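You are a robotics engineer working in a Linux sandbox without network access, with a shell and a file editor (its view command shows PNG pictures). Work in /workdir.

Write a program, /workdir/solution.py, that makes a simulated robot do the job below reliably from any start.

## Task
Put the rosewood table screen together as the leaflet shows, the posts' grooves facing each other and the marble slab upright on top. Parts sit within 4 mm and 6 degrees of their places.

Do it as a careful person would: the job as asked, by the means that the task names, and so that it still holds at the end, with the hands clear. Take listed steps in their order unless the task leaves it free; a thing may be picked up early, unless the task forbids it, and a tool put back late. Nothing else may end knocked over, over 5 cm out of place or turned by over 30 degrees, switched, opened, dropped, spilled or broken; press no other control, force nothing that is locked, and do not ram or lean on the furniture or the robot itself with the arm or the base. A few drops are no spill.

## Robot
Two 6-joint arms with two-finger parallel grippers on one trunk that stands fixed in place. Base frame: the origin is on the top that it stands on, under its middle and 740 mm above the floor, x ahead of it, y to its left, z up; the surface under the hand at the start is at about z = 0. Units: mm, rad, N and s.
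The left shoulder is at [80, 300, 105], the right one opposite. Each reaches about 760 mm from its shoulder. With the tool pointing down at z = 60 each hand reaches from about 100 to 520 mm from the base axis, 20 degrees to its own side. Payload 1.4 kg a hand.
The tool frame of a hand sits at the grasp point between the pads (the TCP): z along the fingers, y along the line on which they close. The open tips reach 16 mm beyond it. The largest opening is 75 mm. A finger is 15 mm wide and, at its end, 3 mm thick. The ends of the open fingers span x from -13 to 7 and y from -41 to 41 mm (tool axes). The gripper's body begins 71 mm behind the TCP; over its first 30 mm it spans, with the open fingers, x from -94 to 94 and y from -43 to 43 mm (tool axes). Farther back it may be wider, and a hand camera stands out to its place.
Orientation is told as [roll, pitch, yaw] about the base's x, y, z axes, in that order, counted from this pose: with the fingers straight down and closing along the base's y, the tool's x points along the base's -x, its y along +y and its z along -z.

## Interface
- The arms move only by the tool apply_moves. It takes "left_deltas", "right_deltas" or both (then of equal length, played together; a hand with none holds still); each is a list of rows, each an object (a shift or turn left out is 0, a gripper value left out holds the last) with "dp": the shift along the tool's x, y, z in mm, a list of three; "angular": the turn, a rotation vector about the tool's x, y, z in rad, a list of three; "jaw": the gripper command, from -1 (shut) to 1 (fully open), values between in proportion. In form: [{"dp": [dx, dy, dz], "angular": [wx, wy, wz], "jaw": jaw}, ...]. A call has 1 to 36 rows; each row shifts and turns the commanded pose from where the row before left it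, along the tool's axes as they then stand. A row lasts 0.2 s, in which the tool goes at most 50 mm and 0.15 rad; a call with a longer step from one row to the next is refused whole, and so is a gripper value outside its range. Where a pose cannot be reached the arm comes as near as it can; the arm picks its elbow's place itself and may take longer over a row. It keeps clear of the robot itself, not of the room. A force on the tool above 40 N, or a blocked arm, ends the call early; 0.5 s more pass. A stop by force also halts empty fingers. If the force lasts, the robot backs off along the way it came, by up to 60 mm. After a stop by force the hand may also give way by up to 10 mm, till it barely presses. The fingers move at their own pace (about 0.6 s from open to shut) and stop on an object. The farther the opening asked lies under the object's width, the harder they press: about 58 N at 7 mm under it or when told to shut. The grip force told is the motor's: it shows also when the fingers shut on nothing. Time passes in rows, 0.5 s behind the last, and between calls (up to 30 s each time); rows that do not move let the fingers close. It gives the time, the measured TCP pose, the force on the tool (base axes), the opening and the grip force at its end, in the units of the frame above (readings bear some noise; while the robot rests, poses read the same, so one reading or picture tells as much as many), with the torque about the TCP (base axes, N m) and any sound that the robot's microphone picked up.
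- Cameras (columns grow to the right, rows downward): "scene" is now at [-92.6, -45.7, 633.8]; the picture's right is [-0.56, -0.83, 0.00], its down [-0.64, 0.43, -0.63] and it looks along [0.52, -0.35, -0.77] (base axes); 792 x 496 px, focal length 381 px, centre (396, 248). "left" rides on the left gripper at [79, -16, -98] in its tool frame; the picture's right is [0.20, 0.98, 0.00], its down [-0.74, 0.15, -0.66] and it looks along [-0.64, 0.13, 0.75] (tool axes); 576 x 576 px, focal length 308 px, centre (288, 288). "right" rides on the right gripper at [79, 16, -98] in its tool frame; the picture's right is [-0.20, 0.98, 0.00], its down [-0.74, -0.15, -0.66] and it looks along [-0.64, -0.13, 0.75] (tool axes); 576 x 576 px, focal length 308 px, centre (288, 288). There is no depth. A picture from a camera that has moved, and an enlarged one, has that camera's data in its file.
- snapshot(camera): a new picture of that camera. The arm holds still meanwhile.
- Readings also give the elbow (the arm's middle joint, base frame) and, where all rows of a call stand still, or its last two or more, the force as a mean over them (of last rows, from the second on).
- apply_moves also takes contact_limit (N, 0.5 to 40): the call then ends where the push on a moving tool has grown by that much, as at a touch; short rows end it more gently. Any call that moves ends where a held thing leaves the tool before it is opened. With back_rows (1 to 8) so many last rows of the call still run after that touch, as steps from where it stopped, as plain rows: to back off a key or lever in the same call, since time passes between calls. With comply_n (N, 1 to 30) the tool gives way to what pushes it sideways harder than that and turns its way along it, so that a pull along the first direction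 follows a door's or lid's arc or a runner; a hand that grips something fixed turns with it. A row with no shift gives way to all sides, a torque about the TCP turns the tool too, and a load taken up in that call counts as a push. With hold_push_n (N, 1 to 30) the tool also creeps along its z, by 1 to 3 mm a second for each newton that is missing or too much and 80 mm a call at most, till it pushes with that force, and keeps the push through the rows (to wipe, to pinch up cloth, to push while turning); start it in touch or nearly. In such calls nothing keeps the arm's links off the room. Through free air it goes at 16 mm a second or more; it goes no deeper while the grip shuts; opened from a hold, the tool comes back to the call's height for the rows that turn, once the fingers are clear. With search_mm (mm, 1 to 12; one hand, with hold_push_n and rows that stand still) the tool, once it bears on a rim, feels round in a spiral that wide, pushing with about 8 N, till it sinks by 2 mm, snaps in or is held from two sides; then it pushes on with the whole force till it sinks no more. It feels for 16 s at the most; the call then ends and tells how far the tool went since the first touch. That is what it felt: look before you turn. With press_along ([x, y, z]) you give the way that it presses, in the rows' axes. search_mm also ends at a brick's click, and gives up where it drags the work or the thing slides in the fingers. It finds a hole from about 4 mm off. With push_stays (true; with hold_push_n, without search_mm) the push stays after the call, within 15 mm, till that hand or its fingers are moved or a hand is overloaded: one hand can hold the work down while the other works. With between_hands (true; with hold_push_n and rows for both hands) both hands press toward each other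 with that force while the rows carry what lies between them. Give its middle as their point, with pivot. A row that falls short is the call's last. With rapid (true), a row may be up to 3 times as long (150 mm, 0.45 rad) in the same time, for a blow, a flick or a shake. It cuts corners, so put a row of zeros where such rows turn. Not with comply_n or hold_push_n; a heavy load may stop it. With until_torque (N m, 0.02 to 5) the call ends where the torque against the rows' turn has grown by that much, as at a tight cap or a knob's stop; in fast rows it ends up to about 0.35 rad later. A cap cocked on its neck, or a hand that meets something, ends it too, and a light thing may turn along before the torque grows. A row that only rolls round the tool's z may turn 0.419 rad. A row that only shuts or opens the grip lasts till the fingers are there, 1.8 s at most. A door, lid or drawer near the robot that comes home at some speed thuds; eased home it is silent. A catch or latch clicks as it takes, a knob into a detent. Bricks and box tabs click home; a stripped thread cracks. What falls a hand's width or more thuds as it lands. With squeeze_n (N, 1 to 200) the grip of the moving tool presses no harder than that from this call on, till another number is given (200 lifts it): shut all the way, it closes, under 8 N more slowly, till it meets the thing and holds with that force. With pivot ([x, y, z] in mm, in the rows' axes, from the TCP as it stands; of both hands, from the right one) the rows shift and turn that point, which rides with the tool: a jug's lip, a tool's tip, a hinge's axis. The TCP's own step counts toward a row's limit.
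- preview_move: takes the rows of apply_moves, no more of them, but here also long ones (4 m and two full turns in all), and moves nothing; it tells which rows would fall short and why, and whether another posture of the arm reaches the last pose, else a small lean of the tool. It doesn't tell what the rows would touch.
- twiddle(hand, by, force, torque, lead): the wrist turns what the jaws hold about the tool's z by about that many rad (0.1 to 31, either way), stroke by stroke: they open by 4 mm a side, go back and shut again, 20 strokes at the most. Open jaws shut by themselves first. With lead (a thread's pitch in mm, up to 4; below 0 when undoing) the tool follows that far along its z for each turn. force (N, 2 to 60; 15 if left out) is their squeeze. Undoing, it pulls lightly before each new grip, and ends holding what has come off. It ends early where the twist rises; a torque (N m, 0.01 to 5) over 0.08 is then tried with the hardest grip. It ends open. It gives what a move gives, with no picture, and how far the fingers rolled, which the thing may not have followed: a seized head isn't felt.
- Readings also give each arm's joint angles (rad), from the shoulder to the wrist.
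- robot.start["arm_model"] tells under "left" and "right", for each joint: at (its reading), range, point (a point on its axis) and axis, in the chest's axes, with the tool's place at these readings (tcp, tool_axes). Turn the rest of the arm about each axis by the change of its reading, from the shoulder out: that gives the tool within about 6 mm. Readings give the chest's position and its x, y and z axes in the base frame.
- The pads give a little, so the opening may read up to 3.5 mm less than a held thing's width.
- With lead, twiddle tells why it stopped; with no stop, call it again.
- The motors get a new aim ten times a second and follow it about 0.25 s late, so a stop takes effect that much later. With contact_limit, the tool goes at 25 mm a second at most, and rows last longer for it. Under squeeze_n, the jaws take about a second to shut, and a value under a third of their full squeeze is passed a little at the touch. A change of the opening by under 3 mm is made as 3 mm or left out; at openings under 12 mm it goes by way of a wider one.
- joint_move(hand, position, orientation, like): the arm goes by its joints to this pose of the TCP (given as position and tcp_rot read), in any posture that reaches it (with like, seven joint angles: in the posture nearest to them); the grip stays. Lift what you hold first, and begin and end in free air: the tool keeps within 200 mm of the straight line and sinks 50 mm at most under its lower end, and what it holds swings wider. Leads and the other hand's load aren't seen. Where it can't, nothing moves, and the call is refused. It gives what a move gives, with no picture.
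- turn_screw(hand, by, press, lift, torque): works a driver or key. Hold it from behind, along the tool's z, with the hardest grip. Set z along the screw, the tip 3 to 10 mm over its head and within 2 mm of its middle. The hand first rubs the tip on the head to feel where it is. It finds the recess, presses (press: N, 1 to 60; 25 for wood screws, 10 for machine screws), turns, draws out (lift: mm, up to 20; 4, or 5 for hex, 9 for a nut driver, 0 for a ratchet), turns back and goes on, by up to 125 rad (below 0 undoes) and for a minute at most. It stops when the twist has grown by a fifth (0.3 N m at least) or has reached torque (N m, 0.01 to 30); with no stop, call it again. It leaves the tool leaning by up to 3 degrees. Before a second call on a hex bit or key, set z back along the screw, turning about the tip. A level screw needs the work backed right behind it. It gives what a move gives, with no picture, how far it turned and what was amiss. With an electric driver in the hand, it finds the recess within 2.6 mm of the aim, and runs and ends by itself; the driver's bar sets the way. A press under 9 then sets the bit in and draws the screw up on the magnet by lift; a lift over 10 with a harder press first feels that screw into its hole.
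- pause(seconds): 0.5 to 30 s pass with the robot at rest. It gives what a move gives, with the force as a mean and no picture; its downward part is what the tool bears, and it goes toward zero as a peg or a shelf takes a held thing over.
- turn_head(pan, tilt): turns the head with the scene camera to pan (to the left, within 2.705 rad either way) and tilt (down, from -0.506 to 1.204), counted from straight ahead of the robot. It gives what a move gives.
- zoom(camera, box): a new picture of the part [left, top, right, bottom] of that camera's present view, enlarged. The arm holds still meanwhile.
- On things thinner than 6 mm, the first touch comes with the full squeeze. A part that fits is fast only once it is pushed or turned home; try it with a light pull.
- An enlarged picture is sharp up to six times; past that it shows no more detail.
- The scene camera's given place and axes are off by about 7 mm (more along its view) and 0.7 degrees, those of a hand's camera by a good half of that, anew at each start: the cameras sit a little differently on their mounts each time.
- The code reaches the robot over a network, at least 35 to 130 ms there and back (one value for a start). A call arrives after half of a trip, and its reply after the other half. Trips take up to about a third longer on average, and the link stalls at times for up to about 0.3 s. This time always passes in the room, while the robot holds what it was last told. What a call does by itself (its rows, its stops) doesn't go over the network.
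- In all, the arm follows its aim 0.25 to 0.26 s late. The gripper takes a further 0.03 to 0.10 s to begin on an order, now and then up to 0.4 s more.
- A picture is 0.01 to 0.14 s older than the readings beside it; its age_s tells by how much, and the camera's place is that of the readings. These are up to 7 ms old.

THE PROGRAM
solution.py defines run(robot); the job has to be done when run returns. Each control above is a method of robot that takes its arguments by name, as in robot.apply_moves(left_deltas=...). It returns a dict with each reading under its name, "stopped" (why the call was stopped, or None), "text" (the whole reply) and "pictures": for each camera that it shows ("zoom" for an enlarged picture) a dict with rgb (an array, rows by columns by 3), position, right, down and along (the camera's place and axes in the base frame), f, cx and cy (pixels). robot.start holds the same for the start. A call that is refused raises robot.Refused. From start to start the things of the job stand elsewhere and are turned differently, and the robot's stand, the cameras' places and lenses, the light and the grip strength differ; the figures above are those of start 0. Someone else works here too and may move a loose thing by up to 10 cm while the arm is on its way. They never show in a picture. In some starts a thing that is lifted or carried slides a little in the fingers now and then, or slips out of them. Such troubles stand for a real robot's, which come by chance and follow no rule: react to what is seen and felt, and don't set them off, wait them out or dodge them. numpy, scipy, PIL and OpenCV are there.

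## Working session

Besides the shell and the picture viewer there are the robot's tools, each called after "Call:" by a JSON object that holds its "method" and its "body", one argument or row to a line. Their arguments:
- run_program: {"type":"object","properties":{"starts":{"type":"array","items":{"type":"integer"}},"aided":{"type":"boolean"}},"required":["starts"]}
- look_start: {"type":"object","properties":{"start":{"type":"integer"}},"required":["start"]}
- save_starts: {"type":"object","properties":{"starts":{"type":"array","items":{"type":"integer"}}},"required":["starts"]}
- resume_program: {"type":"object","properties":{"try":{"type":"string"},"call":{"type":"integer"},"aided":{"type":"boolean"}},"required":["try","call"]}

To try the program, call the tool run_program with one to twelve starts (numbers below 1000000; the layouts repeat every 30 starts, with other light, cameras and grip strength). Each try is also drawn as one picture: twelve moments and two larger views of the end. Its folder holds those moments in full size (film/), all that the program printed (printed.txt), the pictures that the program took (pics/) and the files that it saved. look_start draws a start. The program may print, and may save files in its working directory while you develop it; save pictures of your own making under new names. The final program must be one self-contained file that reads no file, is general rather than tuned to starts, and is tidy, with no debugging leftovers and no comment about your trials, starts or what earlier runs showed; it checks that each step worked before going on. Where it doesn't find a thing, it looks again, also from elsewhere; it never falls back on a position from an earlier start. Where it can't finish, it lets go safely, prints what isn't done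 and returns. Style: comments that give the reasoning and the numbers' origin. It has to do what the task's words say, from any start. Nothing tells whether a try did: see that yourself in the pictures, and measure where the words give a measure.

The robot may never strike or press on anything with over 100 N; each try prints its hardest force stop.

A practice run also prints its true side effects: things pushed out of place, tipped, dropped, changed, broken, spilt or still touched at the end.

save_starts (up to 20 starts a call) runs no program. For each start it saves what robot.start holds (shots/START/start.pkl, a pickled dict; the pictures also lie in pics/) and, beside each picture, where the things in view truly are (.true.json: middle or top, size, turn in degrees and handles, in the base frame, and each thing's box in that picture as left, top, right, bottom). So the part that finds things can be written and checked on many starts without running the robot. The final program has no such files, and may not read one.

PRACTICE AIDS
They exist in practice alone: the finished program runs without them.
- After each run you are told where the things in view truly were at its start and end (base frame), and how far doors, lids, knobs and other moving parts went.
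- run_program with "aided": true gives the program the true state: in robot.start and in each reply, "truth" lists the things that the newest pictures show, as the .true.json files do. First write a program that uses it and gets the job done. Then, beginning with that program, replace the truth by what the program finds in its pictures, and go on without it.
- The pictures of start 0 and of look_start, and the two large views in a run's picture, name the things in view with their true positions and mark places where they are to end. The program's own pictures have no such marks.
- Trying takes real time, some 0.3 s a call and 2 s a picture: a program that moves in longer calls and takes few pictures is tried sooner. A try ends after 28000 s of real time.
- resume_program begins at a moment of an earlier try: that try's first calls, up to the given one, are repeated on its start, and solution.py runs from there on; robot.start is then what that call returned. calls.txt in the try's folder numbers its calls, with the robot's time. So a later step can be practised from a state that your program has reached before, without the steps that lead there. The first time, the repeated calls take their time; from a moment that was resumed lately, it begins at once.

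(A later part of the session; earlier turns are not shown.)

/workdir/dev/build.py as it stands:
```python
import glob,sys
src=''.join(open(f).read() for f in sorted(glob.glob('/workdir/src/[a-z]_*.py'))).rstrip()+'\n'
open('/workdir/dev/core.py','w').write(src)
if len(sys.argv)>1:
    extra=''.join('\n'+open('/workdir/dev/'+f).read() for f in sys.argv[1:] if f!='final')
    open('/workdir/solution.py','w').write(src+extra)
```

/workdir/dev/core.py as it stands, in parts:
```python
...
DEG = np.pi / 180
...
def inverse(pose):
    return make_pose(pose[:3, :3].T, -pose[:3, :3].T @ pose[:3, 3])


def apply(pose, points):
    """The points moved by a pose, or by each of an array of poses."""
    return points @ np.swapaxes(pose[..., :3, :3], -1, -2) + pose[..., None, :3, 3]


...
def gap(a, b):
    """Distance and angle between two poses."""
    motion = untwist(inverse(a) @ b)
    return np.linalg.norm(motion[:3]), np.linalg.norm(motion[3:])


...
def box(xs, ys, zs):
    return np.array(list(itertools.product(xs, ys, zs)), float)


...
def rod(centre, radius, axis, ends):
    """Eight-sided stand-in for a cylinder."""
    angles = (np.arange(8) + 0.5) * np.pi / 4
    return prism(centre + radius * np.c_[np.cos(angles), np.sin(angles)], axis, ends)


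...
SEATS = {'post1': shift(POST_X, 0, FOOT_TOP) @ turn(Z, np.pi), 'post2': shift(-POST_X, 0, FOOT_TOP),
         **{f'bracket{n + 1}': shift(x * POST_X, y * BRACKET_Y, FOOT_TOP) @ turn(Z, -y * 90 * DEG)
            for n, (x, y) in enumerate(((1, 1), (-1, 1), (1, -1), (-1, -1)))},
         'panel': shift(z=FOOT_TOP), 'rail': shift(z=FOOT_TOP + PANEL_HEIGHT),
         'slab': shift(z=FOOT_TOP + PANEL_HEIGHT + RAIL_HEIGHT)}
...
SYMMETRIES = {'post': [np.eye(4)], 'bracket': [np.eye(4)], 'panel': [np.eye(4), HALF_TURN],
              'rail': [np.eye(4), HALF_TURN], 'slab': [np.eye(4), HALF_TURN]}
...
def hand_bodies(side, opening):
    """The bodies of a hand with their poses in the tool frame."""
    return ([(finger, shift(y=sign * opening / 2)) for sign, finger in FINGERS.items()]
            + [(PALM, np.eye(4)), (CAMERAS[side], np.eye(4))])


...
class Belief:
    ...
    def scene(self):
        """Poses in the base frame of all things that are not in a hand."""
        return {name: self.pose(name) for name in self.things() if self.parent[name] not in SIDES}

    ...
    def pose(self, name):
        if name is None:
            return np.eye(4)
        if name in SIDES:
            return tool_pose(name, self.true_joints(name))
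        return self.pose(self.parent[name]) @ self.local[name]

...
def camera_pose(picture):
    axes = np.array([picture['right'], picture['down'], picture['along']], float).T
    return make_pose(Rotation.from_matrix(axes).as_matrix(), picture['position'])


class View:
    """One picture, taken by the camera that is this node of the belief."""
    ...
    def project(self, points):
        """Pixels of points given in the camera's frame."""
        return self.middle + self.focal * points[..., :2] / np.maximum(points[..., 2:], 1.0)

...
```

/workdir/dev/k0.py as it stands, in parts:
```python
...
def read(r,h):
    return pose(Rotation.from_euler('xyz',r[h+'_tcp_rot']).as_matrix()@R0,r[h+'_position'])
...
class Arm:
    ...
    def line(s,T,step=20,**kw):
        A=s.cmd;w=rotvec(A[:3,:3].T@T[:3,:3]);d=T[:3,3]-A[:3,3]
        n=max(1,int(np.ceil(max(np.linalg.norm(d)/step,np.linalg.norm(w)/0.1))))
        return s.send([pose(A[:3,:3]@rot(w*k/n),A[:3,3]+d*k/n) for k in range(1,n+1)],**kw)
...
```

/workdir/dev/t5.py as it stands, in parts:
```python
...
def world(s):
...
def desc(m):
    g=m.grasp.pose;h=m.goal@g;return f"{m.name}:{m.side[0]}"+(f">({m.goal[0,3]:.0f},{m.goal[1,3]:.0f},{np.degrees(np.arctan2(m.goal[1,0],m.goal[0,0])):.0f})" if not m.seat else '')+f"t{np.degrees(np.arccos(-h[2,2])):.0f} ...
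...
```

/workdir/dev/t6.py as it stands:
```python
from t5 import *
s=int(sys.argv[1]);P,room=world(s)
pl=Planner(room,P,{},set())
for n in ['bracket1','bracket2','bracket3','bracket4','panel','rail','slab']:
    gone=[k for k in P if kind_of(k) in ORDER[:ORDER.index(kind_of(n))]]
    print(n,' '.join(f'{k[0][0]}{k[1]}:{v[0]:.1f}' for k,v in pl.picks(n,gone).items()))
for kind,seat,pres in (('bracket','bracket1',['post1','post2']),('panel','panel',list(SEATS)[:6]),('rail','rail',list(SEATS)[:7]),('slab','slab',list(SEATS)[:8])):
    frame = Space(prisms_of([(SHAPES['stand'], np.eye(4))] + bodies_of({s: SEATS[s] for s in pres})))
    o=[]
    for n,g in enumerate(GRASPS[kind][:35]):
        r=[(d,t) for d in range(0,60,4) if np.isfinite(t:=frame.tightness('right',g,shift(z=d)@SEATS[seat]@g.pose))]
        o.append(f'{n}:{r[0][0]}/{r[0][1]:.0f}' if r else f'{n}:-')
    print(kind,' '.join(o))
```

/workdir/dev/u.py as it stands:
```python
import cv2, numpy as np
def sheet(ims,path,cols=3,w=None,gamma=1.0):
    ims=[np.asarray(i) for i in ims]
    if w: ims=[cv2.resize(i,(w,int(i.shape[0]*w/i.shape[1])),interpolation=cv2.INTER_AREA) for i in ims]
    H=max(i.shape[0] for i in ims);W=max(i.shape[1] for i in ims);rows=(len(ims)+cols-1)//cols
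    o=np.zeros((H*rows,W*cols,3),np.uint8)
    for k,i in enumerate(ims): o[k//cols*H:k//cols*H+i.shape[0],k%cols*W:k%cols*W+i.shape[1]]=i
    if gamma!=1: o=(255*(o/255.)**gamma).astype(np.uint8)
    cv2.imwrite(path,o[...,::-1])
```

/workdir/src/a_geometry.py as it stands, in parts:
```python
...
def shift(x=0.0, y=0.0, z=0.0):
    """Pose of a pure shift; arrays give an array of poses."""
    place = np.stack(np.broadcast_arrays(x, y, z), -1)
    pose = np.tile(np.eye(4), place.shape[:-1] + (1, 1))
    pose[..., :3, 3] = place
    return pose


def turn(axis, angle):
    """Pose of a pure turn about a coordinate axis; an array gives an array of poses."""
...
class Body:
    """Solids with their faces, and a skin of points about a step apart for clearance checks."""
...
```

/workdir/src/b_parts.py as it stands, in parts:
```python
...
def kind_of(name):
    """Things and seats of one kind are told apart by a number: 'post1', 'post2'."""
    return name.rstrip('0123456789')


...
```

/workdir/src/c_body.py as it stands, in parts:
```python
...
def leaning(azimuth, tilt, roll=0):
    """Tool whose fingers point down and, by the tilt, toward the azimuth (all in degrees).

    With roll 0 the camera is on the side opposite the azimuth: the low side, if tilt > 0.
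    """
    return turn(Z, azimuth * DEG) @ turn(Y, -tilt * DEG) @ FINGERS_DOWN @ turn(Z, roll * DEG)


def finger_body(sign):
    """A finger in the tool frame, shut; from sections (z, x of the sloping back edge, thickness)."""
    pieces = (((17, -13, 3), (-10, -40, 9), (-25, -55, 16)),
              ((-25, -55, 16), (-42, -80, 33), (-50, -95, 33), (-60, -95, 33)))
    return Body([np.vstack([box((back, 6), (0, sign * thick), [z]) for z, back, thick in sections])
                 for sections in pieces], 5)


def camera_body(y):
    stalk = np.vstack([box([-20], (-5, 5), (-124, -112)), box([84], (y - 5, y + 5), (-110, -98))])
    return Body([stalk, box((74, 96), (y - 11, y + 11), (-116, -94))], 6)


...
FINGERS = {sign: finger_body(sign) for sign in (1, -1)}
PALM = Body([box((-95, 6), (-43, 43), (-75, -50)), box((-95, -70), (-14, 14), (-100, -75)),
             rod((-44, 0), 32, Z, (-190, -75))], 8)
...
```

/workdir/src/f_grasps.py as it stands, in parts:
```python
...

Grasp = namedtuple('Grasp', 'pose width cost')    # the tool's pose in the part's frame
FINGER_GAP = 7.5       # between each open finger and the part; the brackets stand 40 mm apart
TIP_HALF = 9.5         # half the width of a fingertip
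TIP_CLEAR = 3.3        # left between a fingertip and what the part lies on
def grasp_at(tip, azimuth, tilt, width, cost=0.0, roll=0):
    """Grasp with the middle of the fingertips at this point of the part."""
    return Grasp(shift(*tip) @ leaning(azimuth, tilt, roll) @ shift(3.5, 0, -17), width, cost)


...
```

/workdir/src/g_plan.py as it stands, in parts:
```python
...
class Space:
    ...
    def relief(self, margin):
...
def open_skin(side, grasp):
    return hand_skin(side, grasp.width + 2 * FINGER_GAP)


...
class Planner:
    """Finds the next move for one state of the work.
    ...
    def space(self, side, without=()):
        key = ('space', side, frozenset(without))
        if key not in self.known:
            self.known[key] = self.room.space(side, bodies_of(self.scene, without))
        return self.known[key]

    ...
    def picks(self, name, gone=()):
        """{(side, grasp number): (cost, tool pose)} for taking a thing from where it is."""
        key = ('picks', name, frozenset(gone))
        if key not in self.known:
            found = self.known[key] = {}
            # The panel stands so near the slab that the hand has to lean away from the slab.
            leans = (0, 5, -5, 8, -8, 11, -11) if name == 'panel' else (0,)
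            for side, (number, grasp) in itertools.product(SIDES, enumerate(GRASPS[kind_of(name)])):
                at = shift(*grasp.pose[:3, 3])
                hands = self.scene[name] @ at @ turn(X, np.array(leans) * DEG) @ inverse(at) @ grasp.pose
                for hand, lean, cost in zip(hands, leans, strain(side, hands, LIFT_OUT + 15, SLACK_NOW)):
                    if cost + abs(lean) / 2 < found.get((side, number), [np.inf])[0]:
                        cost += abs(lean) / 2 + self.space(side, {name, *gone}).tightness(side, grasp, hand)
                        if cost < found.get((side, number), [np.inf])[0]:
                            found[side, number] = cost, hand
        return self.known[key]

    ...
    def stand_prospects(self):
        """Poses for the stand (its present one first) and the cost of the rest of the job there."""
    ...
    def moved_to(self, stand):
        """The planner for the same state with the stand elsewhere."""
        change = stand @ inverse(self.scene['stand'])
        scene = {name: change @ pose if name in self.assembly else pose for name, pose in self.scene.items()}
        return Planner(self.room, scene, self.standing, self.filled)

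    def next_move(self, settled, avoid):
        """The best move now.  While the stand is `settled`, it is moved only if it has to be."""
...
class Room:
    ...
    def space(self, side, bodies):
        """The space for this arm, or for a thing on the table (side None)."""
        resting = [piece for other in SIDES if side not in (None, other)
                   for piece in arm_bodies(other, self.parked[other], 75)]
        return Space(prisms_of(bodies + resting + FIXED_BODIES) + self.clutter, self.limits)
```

```bash
cd /workdir/dev; cat e2.py | head -40; python - <<'E'
import pickle
L=pickle.load(open('../runs/006_start3/log.pkl','rb'));print(type(L),len(L))
for i,x in enumerate(L if isinstance(L,list) else L.items()): print(i,[ (a if isinstance(a,str) else (list(a.keys())[:3] if isinstance(a,dict) else type(a))) for a in x]) if i<40 else 0
E
```

```text
def run(robot):
    log=[];last={'scene':robot.start['pictures']['scene']}
    def shot(cam,X=None,half=None,tag=''):
        p=robot.snapshot(camera=cam)['pictures'][cam] if X is None else None
        if X is not None:
            u=proj(last[cam],X);W,H=(792,496) if cam=='scene' else (576,576)
            hx,hy=half,half*H/W
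            cx=min(max(u[0],hx),W-hx);cy=min(max(u[1],hy),H-hy)
            p=robot.zoom(camera=cam,box=[round(cx-hx),round(cy-hy),round(cx+hx),round(cy+hy)])['pictures']['zoom']
        else: last[cam]=p
        log.append(dict(tag=tag,cam=cam,hand=A.h,pic=p,T=A.T(),cmd=A.cmd.copy(),q=A.last[A.h+'_joint angles'],F=A.last[A.h+'_ft_force'],M=A.last[A.h+'_wrist_torque']))
    def view(X,az,tilt,roll,dist,tag,zooms=(),zmin=55,full=True):
        sy=1 if A.h=='right' else -1
        T=tool([0,0,0],az,tilt,roll);d=np.array([-0.36,-0.07*sy,0.93])
        T[:3,3]=np.array(X)-T[:3,:3]@(np.array([79,16*sy,-98])+d*dist)
        q=ik(A.h,T)
        if margin(q)<0.01 or T[2,3]<zmin or (T[:3,3]+T[:3,:3]@[79,0,-98])[2]<zmin: print(tag,'skip');return
        print(len(log),tag,np.round(T[:3,3]),np.round(q,2))
        A.joint(T);shot(A.h,tag=tag)
        for Y,h in zooms: shot(A.h,Y,h,tag)
    tr={t['name']:t for t in robot.start['truth']}
    Hd=tr['slotted holder'] if 'slotted holder' in tr else tr['carved panel']
    W=pose(Rz(np.radians(tr['carved panel']['yaw']+90)),tr['carved panel']['centre'][:2]+[0]);w=lambda *x:(W@[*x,1])[:3]
    ya=tr['carved panel']['yaw']+90
    A=Arm(robot,'right')
    A.line(tool([340,-300,150],0,20))
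    A.joint(tool([300,-150,230],60,50))
    view(w(-20,-40,50),ya+70,40,0,260,'h0',[(w(-45,-60,50),90),(w(0,-60,30),70),(w(46,-70,60),70)])
    view(w(-45,-60,50),ya+90,50,0,200,'h1',[(w(-45,-60,50),110),(w(46,-70,70),110)])
    view(w(0,0,80),ya+60,40,0,330,'h2',[(w(-45,0,50),90),(w(46,0,100),110)])
    view(w(-45,-20,50),ya+45,30,0,230,'h3',[(w(-45,-20,50),110),(w(0,-20,30),110)])
    view(w(46,-60,120),ya+90,55,0,260,'h4',[(w(46,-60,150),70),(w(46,-70,70),70)])
    for X in (w(-45,0,50),w(0,0,30),w(46,0,100)): shot('scene',X,66,'hs')
    A.joint(tool([300,-200,230],60,50))
    S=np.array(tr['screen stand']['centre'],float);rng=np.random.default_rng(1);k=0
    rad=np.degrees(np.arctan2(S[1]+300,S[0]-60))
    while k<36:
        az=rad+rng.uniform(-100,60);tilt=rng.uniform(0,60);roll=rng.uniform(-70,70);dist=rng.uniform(190,420);n=len(log)
        T=tool([0,0,0],az,tilt,roll);T[:3,3]=S-T[:3,:3]@(np.array([79,16,-98])+np.array([-0.36,-0.07,0.93])*dist)
        q=ik('right',T)
<class 'list'> 27
0 ['tag', 'cam', 'pic', 'T', 'cmd', 'q']
1 ['tag', 'cam', 'pic', 'T', 'cmd', 'q']
2 ['tag', 'cam', 'pic', 'T', 'cmd', 'q']
3 ['tag', 'cam', 'pic', 'T', 'cmd', 'q']
4 ['tag', 'cam', 'pic', 'T', 'cmd', 'q']
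5 ['tag', 'cam', 'pic', 'T', 'cmd', 'q']
6 ['tag', 'cam', 'pic', 'T', 'cmd', 'q']
7 ['tag', 'cam', 'pic', 'T', 'cmd', 'q']
8 ['tag', 'cam', 'pic', 'T', 'cmd', 'q']
9 ['tag', 'cam', 'pic', 'T', 'cmd', 'q']
10 ['tag', 'cam', 'pic', 'T', 'cmd', 'q']
11 ['tag', 'cam', 'pic', 'T', 'cmd', 'q']
12 ['tag', 'cam', 'pic', 'T', 'cmd', 'q']
13 ['tag', 'cam', 'pic', 'T', 'cmd', 'q']
14 ['tag', 'cam', 'pic', 'T', 'cmd', 'q']
15 ['tag', 'cam', 'pic', 'T', 'cmd', 'q']
16 ['tag', 'cam', 'pic', 'T', 'cmd', 'q']
17 ['tag', 'cam', 'pic', 'T', 'cmd', 'q']
18 ['tag', 'cam', 'pic', 'T', 'cmd', 'q']
19 ['tag', 'cam', 'pic', 'T', 'cmd', 'q']
20 ['tag', 'cam', 'pic', 'T', 'cmd', 'q']
21 ['tag', 'cam', 'pic', 'T', 'cmd', 'q']
22 ['tag', 'cam', 'pic', 'T', 'cmd', 'q']
23 ['tag', 'cam', 'pic', 'T', 'cmd', 'q']
24 ['tag', 'cam', 'pic', 'T', 'cmd', 'q']
25 ['tag', 'cam', 'pic', 'T', 'cmd', 'q']
26 ['tag', 'cam', 'pic', 'T', 'cmd', 'q']
```

```bash
cd /workdir/dev; cat > t7.py <<'E'
from core import *
import pickle;from u import sheet
L=pickle.load(open('../runs/006_start3/log.pkl','rb'));ims=[]
print([(i,d['tag'],d['cam']) for i,d in enumerate(L)][:14])
for d in L[:9]:
    p=d['pic'];v=View('s',p);eye=camera_pose(p);im=np.clip(255*(p['rgb']/140.)**.55,0,255).astype(np.uint8)
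    for b,T in hand_bodies('right',8 if 0 else 75):
        for so in b.solids: cv2.polylines(im,[cv2.convexHull(v.project(apply(inverse(eye)@d['T']@T,so)).astype(np.int32))],True,(0,255,0),1)
    ims.append(im)
sheet(ims,'/tmp/a.png',cols=3,w=660)
E
python t7.py
```

```text
[(0, 'side2', 'scene'), (1, 'side2', 'scene'), (2, 'front', 'scene'), (3, 'front', 'scene'), (4, 'stand', 'right'), (5, 'stand', 'right'), (6, 'stand', 'right'), (7, 'stand', 'right'), (8, 'stand near', 'right'), (9, 'stand near', 'right'), (10, 'stand side', 'right'), (11, 'stand side', 'right'), (12, 'stand end', 'right'), (13, 'stand end', 'right')]
```

View /tmp/a.png

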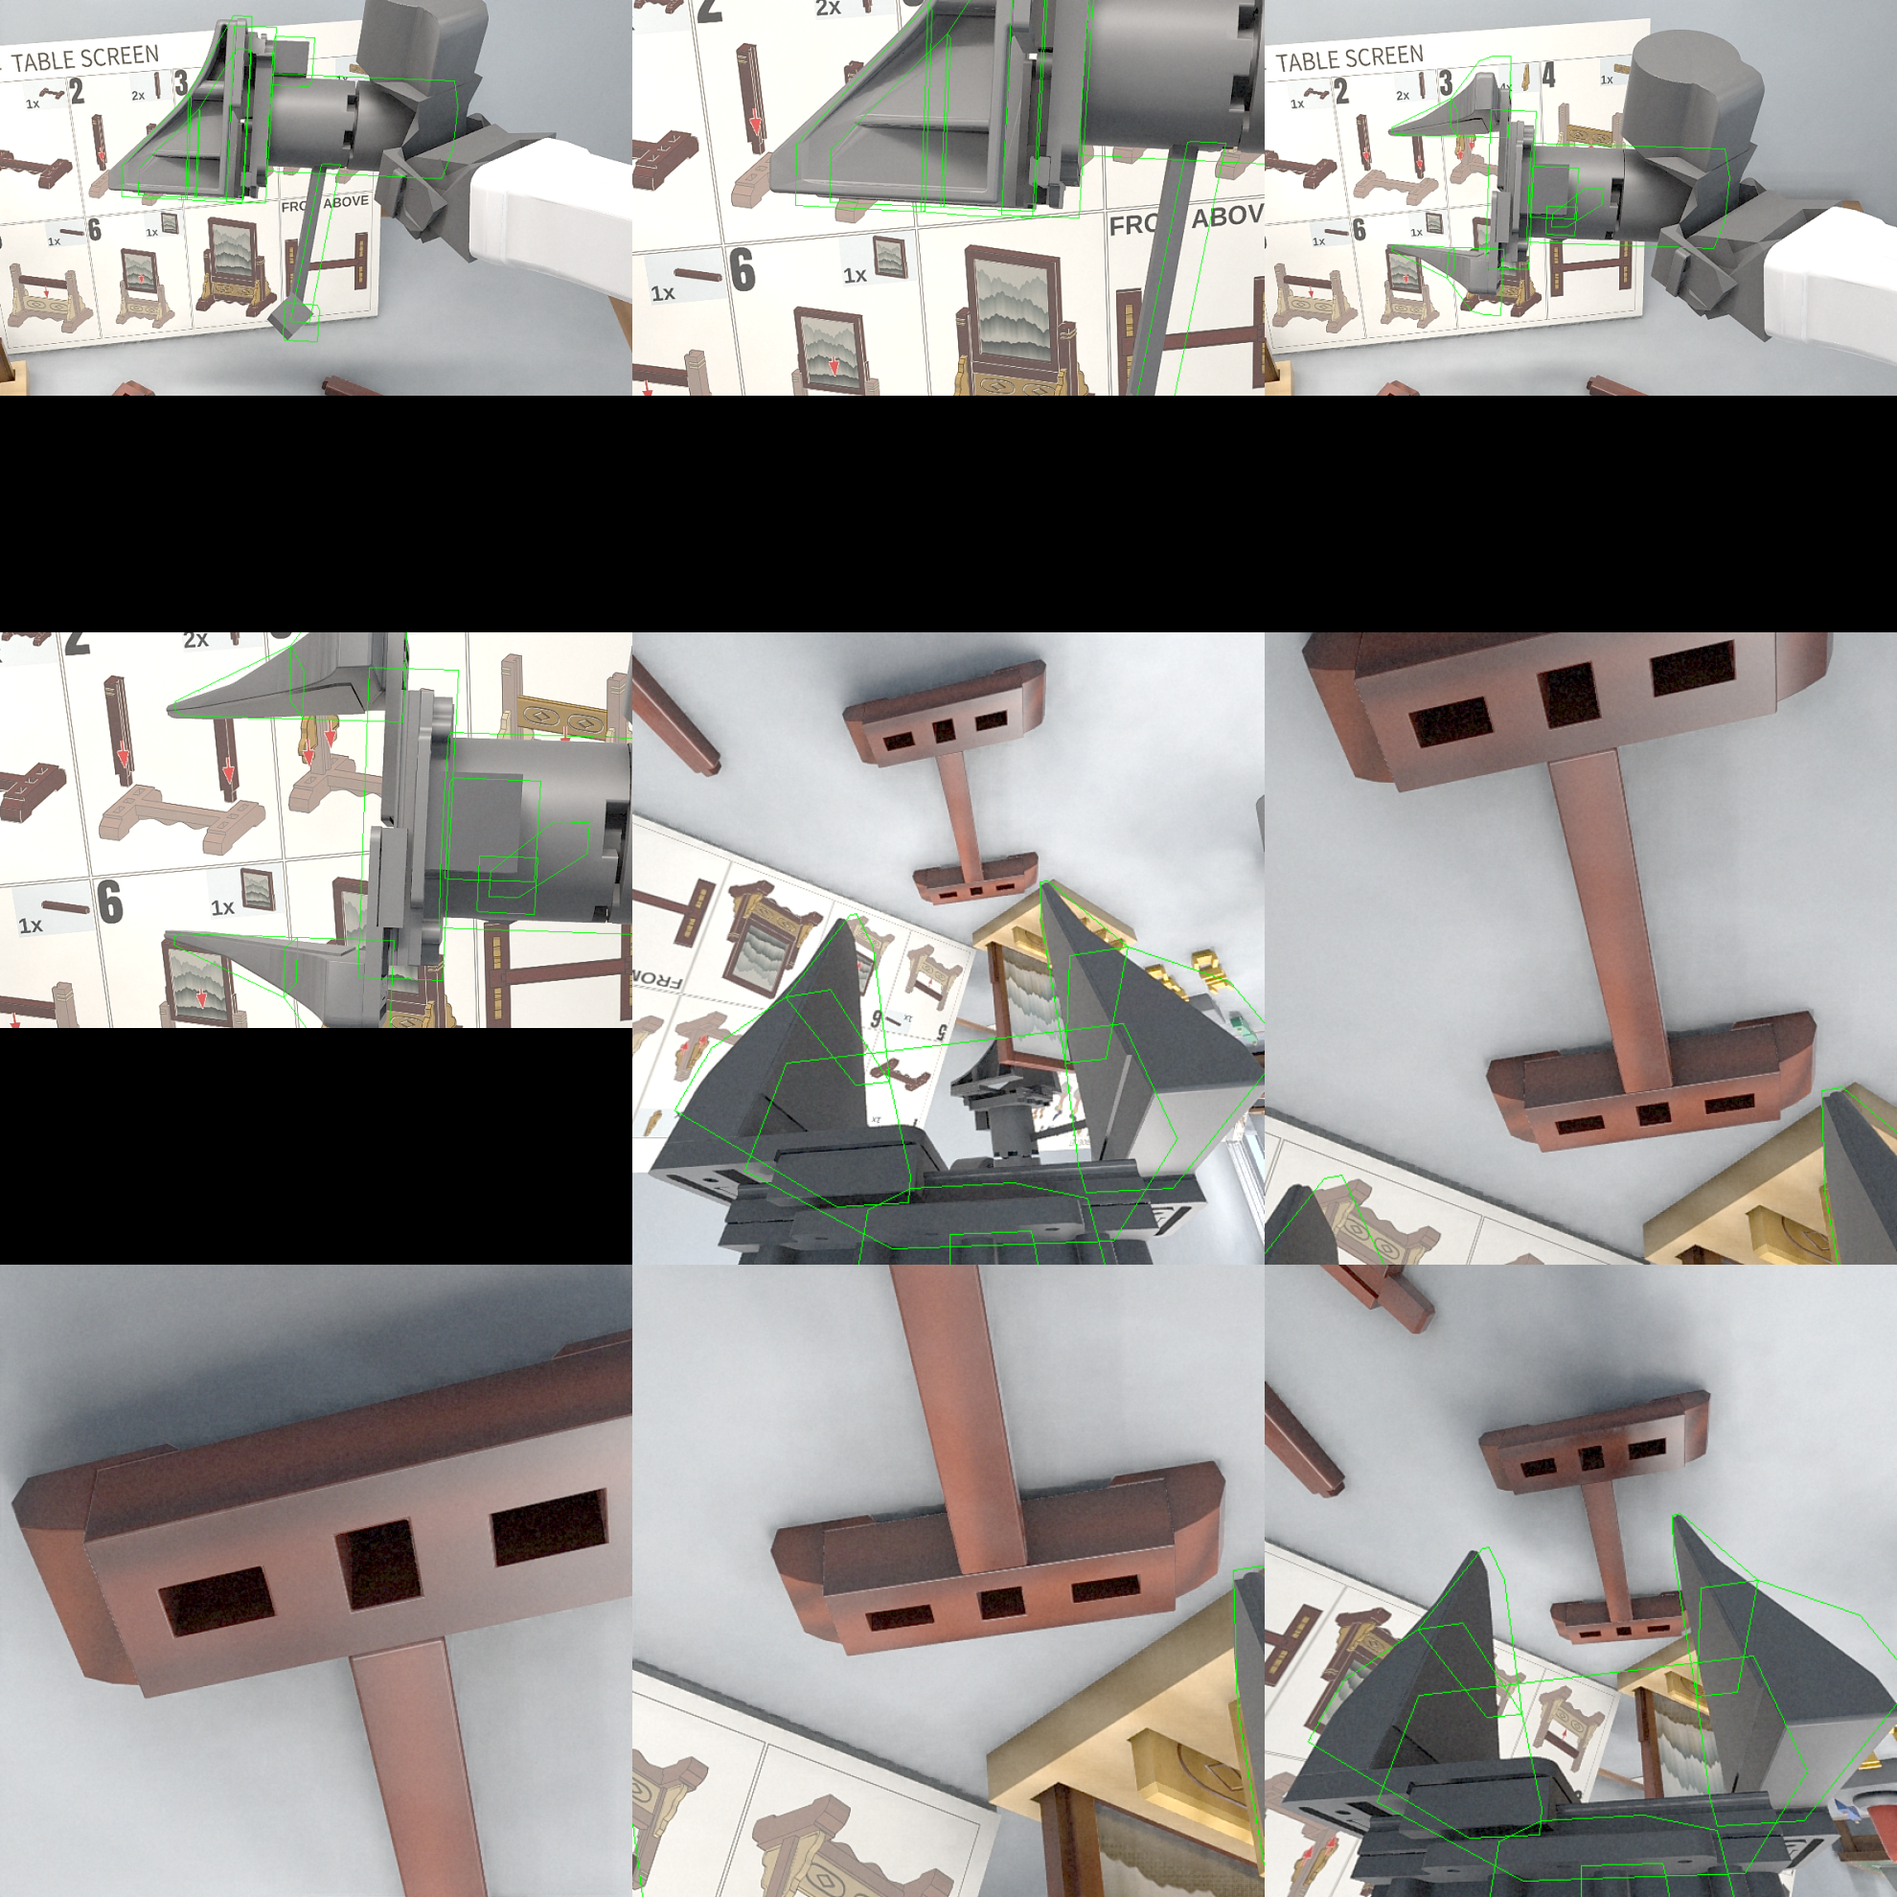

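```bash
cd /workdir/src; python - <<'E'
s=open('c_body.py').read()
s=s.replace("""    pieces = (((17, -13, 3), (-10, -40, 9), (-25, -55, 16)),
              ((-25, -55, 16), (-42, -80, 33), (-50, -95, 33), (-60, -95, 33)))""","""    pieces = (((17, -13, 3), (-10, -40, 9), (-28, -58, 16)),
              ((-28, -58, 16), (-44, -80, 32), (-50, -95, 33), (-60, -95, 33)))""")
s=s.replace("""box([-20], (-5, 5), (-124, -112)), box([84], (y - 5, y + 5), (-110, -98))])
    return Body([stalk, box((74, 96), (y - 11, y + 11), (-116, -94))], 6)""","""box([-20], (-4, 4), (-121, -111)), box([84], (y - 5, y + 5), (-109, -99))])
    return Body([stalk, rod((85, -105), 14.5, Y, (y - 12, y + 12))], 6)""")
s=s.replace("(-43, 43), (-75, -50))","(-43, 43), (-75, -55))")
open('c_body.py','w').write(s)
s=open('g_plan.py').read()
s=s.replace("""            leans = (0, 5, -5, 8, -8, 11, -11) if name == 'panel' else (0,)
""","""            leans = np.array((0, 5, -5, 7, -7, 9, -9) if name == 'panel' else (0,))
            raised = shift(z=15 * np.abs(leans) * DEG)    # the lower finger keeps its height
""").replace("hands = self.scene[name] @ at @ turn(X, np.array(leans) * DEG) @","hands = self.scene[name] @ raised @ at @ turn(X, leans * DEG) @")
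open('g_plan.py','w').write(s)
E
cd ../dev; python build.py; python t6.py 8 | tail -7 | cut -c1-400; python t5.py 0 3 8
```

```text
panel r20:7.5 r25:7.5 r30:7.5 l60:8.0 l65:8.0
rail r35:0.0 r36:0.0 r37:0.0 r38:0.0 r39:1.0 r40:0.0 r41:0.0 r42:0.0 r43:0.0 r44:0.0 r45:0.0 r46:0.0 r47:0.0 r48:0.0 r49:0.0 r50:0.0 r51:0.0 r52:0.0 r53:0.0 r54:0.0 r55:0.0 r56:0.0 r57:0.0 r58:0.0 r59:0.0 r60:0.0 r61:0.0 r62:0.0 r63:0.0 r64:0.0 r65:0.0 r66:0.0 r67:0.0 r68:0.0 r69:0.0 l5:1.5 l6:0.5 l7:0.5 l8:0.9 l9:1.7 l10:1.5 l11:1.5 l12:0.5 l13:0.5 l14:0.5 l15:1.5 l16:1.5 l17:1.5 l18:0.5 l19:0.5 
slab r1:0.8 r2:0.8 r3:0.8 l4:2.4 l5:0.6 l6:0.5 l7:0.5
bracket 0:- 1:- 2:36/1 3:16/3 4:4/3 5:0/1 6:0/1 7:0/1 8:0/0 9:0/1 10:0/1 11:0/1 12:0/1 13:0/1 14:0/1 15:0/1 16:0/1
panel 0:36/3 1:- 2:- 3:- 4:- 5:0/0 6:0/0 7:44/1 8:52/3 9:- 10:52/3 11:0/0 12:0/1 13:32/3 14:44/1 15:- 16:32/3 17:0/1 18:4/3 19:24/3 20:- 21:- 22:28/1 23:8/1 24:12/3 25:- 26:- 27:52/3 28:32/1 29:16/3 30:- 31:- 32:- 33:56/1 34:40/3
rail 0:12/3 1:44/3 2:48/3 3:52/1 4:56/1 5:0/1 6:0/1 7:20/3 8:28/3 9:36/1 10:28/3 11:0/1 12:0/1 13:12/1 14:20/1 15:56/3 16:8/3 17:0/1 18:0/1 19:0/3 20:- 21:36/1 22:4/1 23:0/1 24:0/1 25:- 26:48/3 27:32/1 28:8/1 29:0/1 30:- 31:- 32:44/3 33:32/3 34:16/3
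slab 0:0/0 1:0/0 2:0/0 3:0/0 4:0/0 5:0/0 6:0/0 7:0/0
0 15s stand:r>(240,-340,105)t15 p1:rt72 stand:r>(240,-325,71)t20 p2:rt72 p2:rt36 b1:rt55 STUCK
3 15s p2:rt55 p1:r>(49,-146,-163)t18 p1:lt55 p1:lt36 b1:lt55 STUCK
8 24s p1:rt63 stand:r>(279,-200,129)t20 p2:r>(393,-382,64)t0 p2:rt55 p2:rt36 b1:rt55 stand:r>(280,-200,135)t44 b2:lt55 stand:r>(300,-200,165)t44 b3:rt55 stand:l>(300,-200,-148)t44 b4:lt55 STUCK
```

```bash
cd /workdir/src; python - <<'E'
s=open('g_plan.py').read()
s=s.replace("at = shift(*grasp.pose[:3, 3])","at = shift(*(grasp.pose @ shift(z=10))[:3, 3])")
s=s.replace("grasp.width + 2 * FINGER_GAP","grasp.opening")
open('g_plan.py','w').write(s)
s=open('f_grasps.py').read()
s=s.replace("'pose width cost')","'pose width opening cost')").replace("""FINGER_GAP = 7.5       # between each open finger and the part; the brackets stand 40 mm apart
""","").replace("""    return Grasp(shift(*tip) @ leaning(azimuth, tilt, roll) @ shift(3.5, 0, -17), width, cost)""","""    # The thin parts stand close together in the holder, so the fingers open less for them.
    opening = width + (12 if width < 10 else 16)
    return Grasp(shift(*tip) @ leaning(azimuth, tilt, roll) @ shift(3.5, 0, -17), width, opening, cost)""")
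open('f_grasps.py','w').write(s)
E
cd ../dev; python build.py; cat > t8.py <<'E'
from t5 import *
from u import sheet
def draw(pl,extra=()):
    sp=pl.space(None);h=sp.relief(2.5);im=np.clip(h*1.2+40,0,255).astype(np.uint8);im=cv2.cvtColor(im,cv2.COLOR_GRAY2RGB)
    cv2.polylines(im,[(pl.room.top-sp.origin).astype(np.int32)],True,(0,255,0))
    for T,c in extra:
        a=T[:2,3]-sp.origin;b=a+T[:2,0]*9;cv2.line(im,tuple(a.astype(int)),tuple(b.astype(int)),c,1)
    return np.ascontiguousarray(im.transpose(1,0,2)[::-1,::-1])
ims=[]
for s in map(int,sys.argv[1:]):
    P,room=world(s);standing={};filled=set();settled=False;out=[]
    for it in range(22):
        if len(filled)==9: break
        pl=Planner(room,P,standing,filled);m=pl.next_move(settled,[])
        if m is None: break
        settled=True;out.append(desc(m)+str(m.seat or ''))
        if m.name=='stand': P=pl.moved_to(m.goal).scene
        else:
            P={**P,m.name:m.goal}
            if m.seat:
                standing[m.seat]=m.name;L=inverse(P['stand'])@m.goal
                if min(gap(L,SEATS[m.seat]@y)[1] for y in SYMMETRIES[kind_of(m.name)])<.1: filled.add(m.seat)
    print(s,out)
    if len(filled)<9:
        st,v=pl.stand_prospects();print(len(st),np.isfinite(v).sum(),np.sort(v)[:5])
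        ims.append(draw(pl,[(T,(255,0,0) if x<v.min()+10 else (255,255,0)) for T,x in zip(st,v) if np.isfinite(x)]))
if ims: sheet(ims,'/tmp/a.png',cols=2,w=900)
E
python t8.py 0 3 8
```

```text
0 ['stand:r>(320,-320,135)t0', 'post1:rt72post2', 'post2:rt72post1', 'post2:rt55post1', 'bracket1:rt55bracket1', 'bracket2:rt55bracket2']
2512 886 [16.77923393 16.9715351  17.02506049 17.16244994 17.24920265]
3 ['post2:rt55post2', 'post1:r>(49,-146,-163)t18', 'post1:lt55post1', 'post1:lt36post1', 'bracket1:lt55bracket3']
2495 0 [inf inf inf inf inf]
8 ['stand:r>(300,-180,60)t0', 'post1:rt63post1', 'post2:r>(393,-382,64)t0', 'post2:rt55post2', 'post2:rt55post2', 'bracket1:rt55bracket1', 'bracket2:rt55bracket2', 'stand:l>(300,-173,40)t44', 'bracket4:rt20bracket4', 'stand:l>(300,-180,0)t44', 'bracket3:rt55bracket3', 'panel:rt22d8panel', 'rail:rt30rail', 'slab:rt58slab']
```

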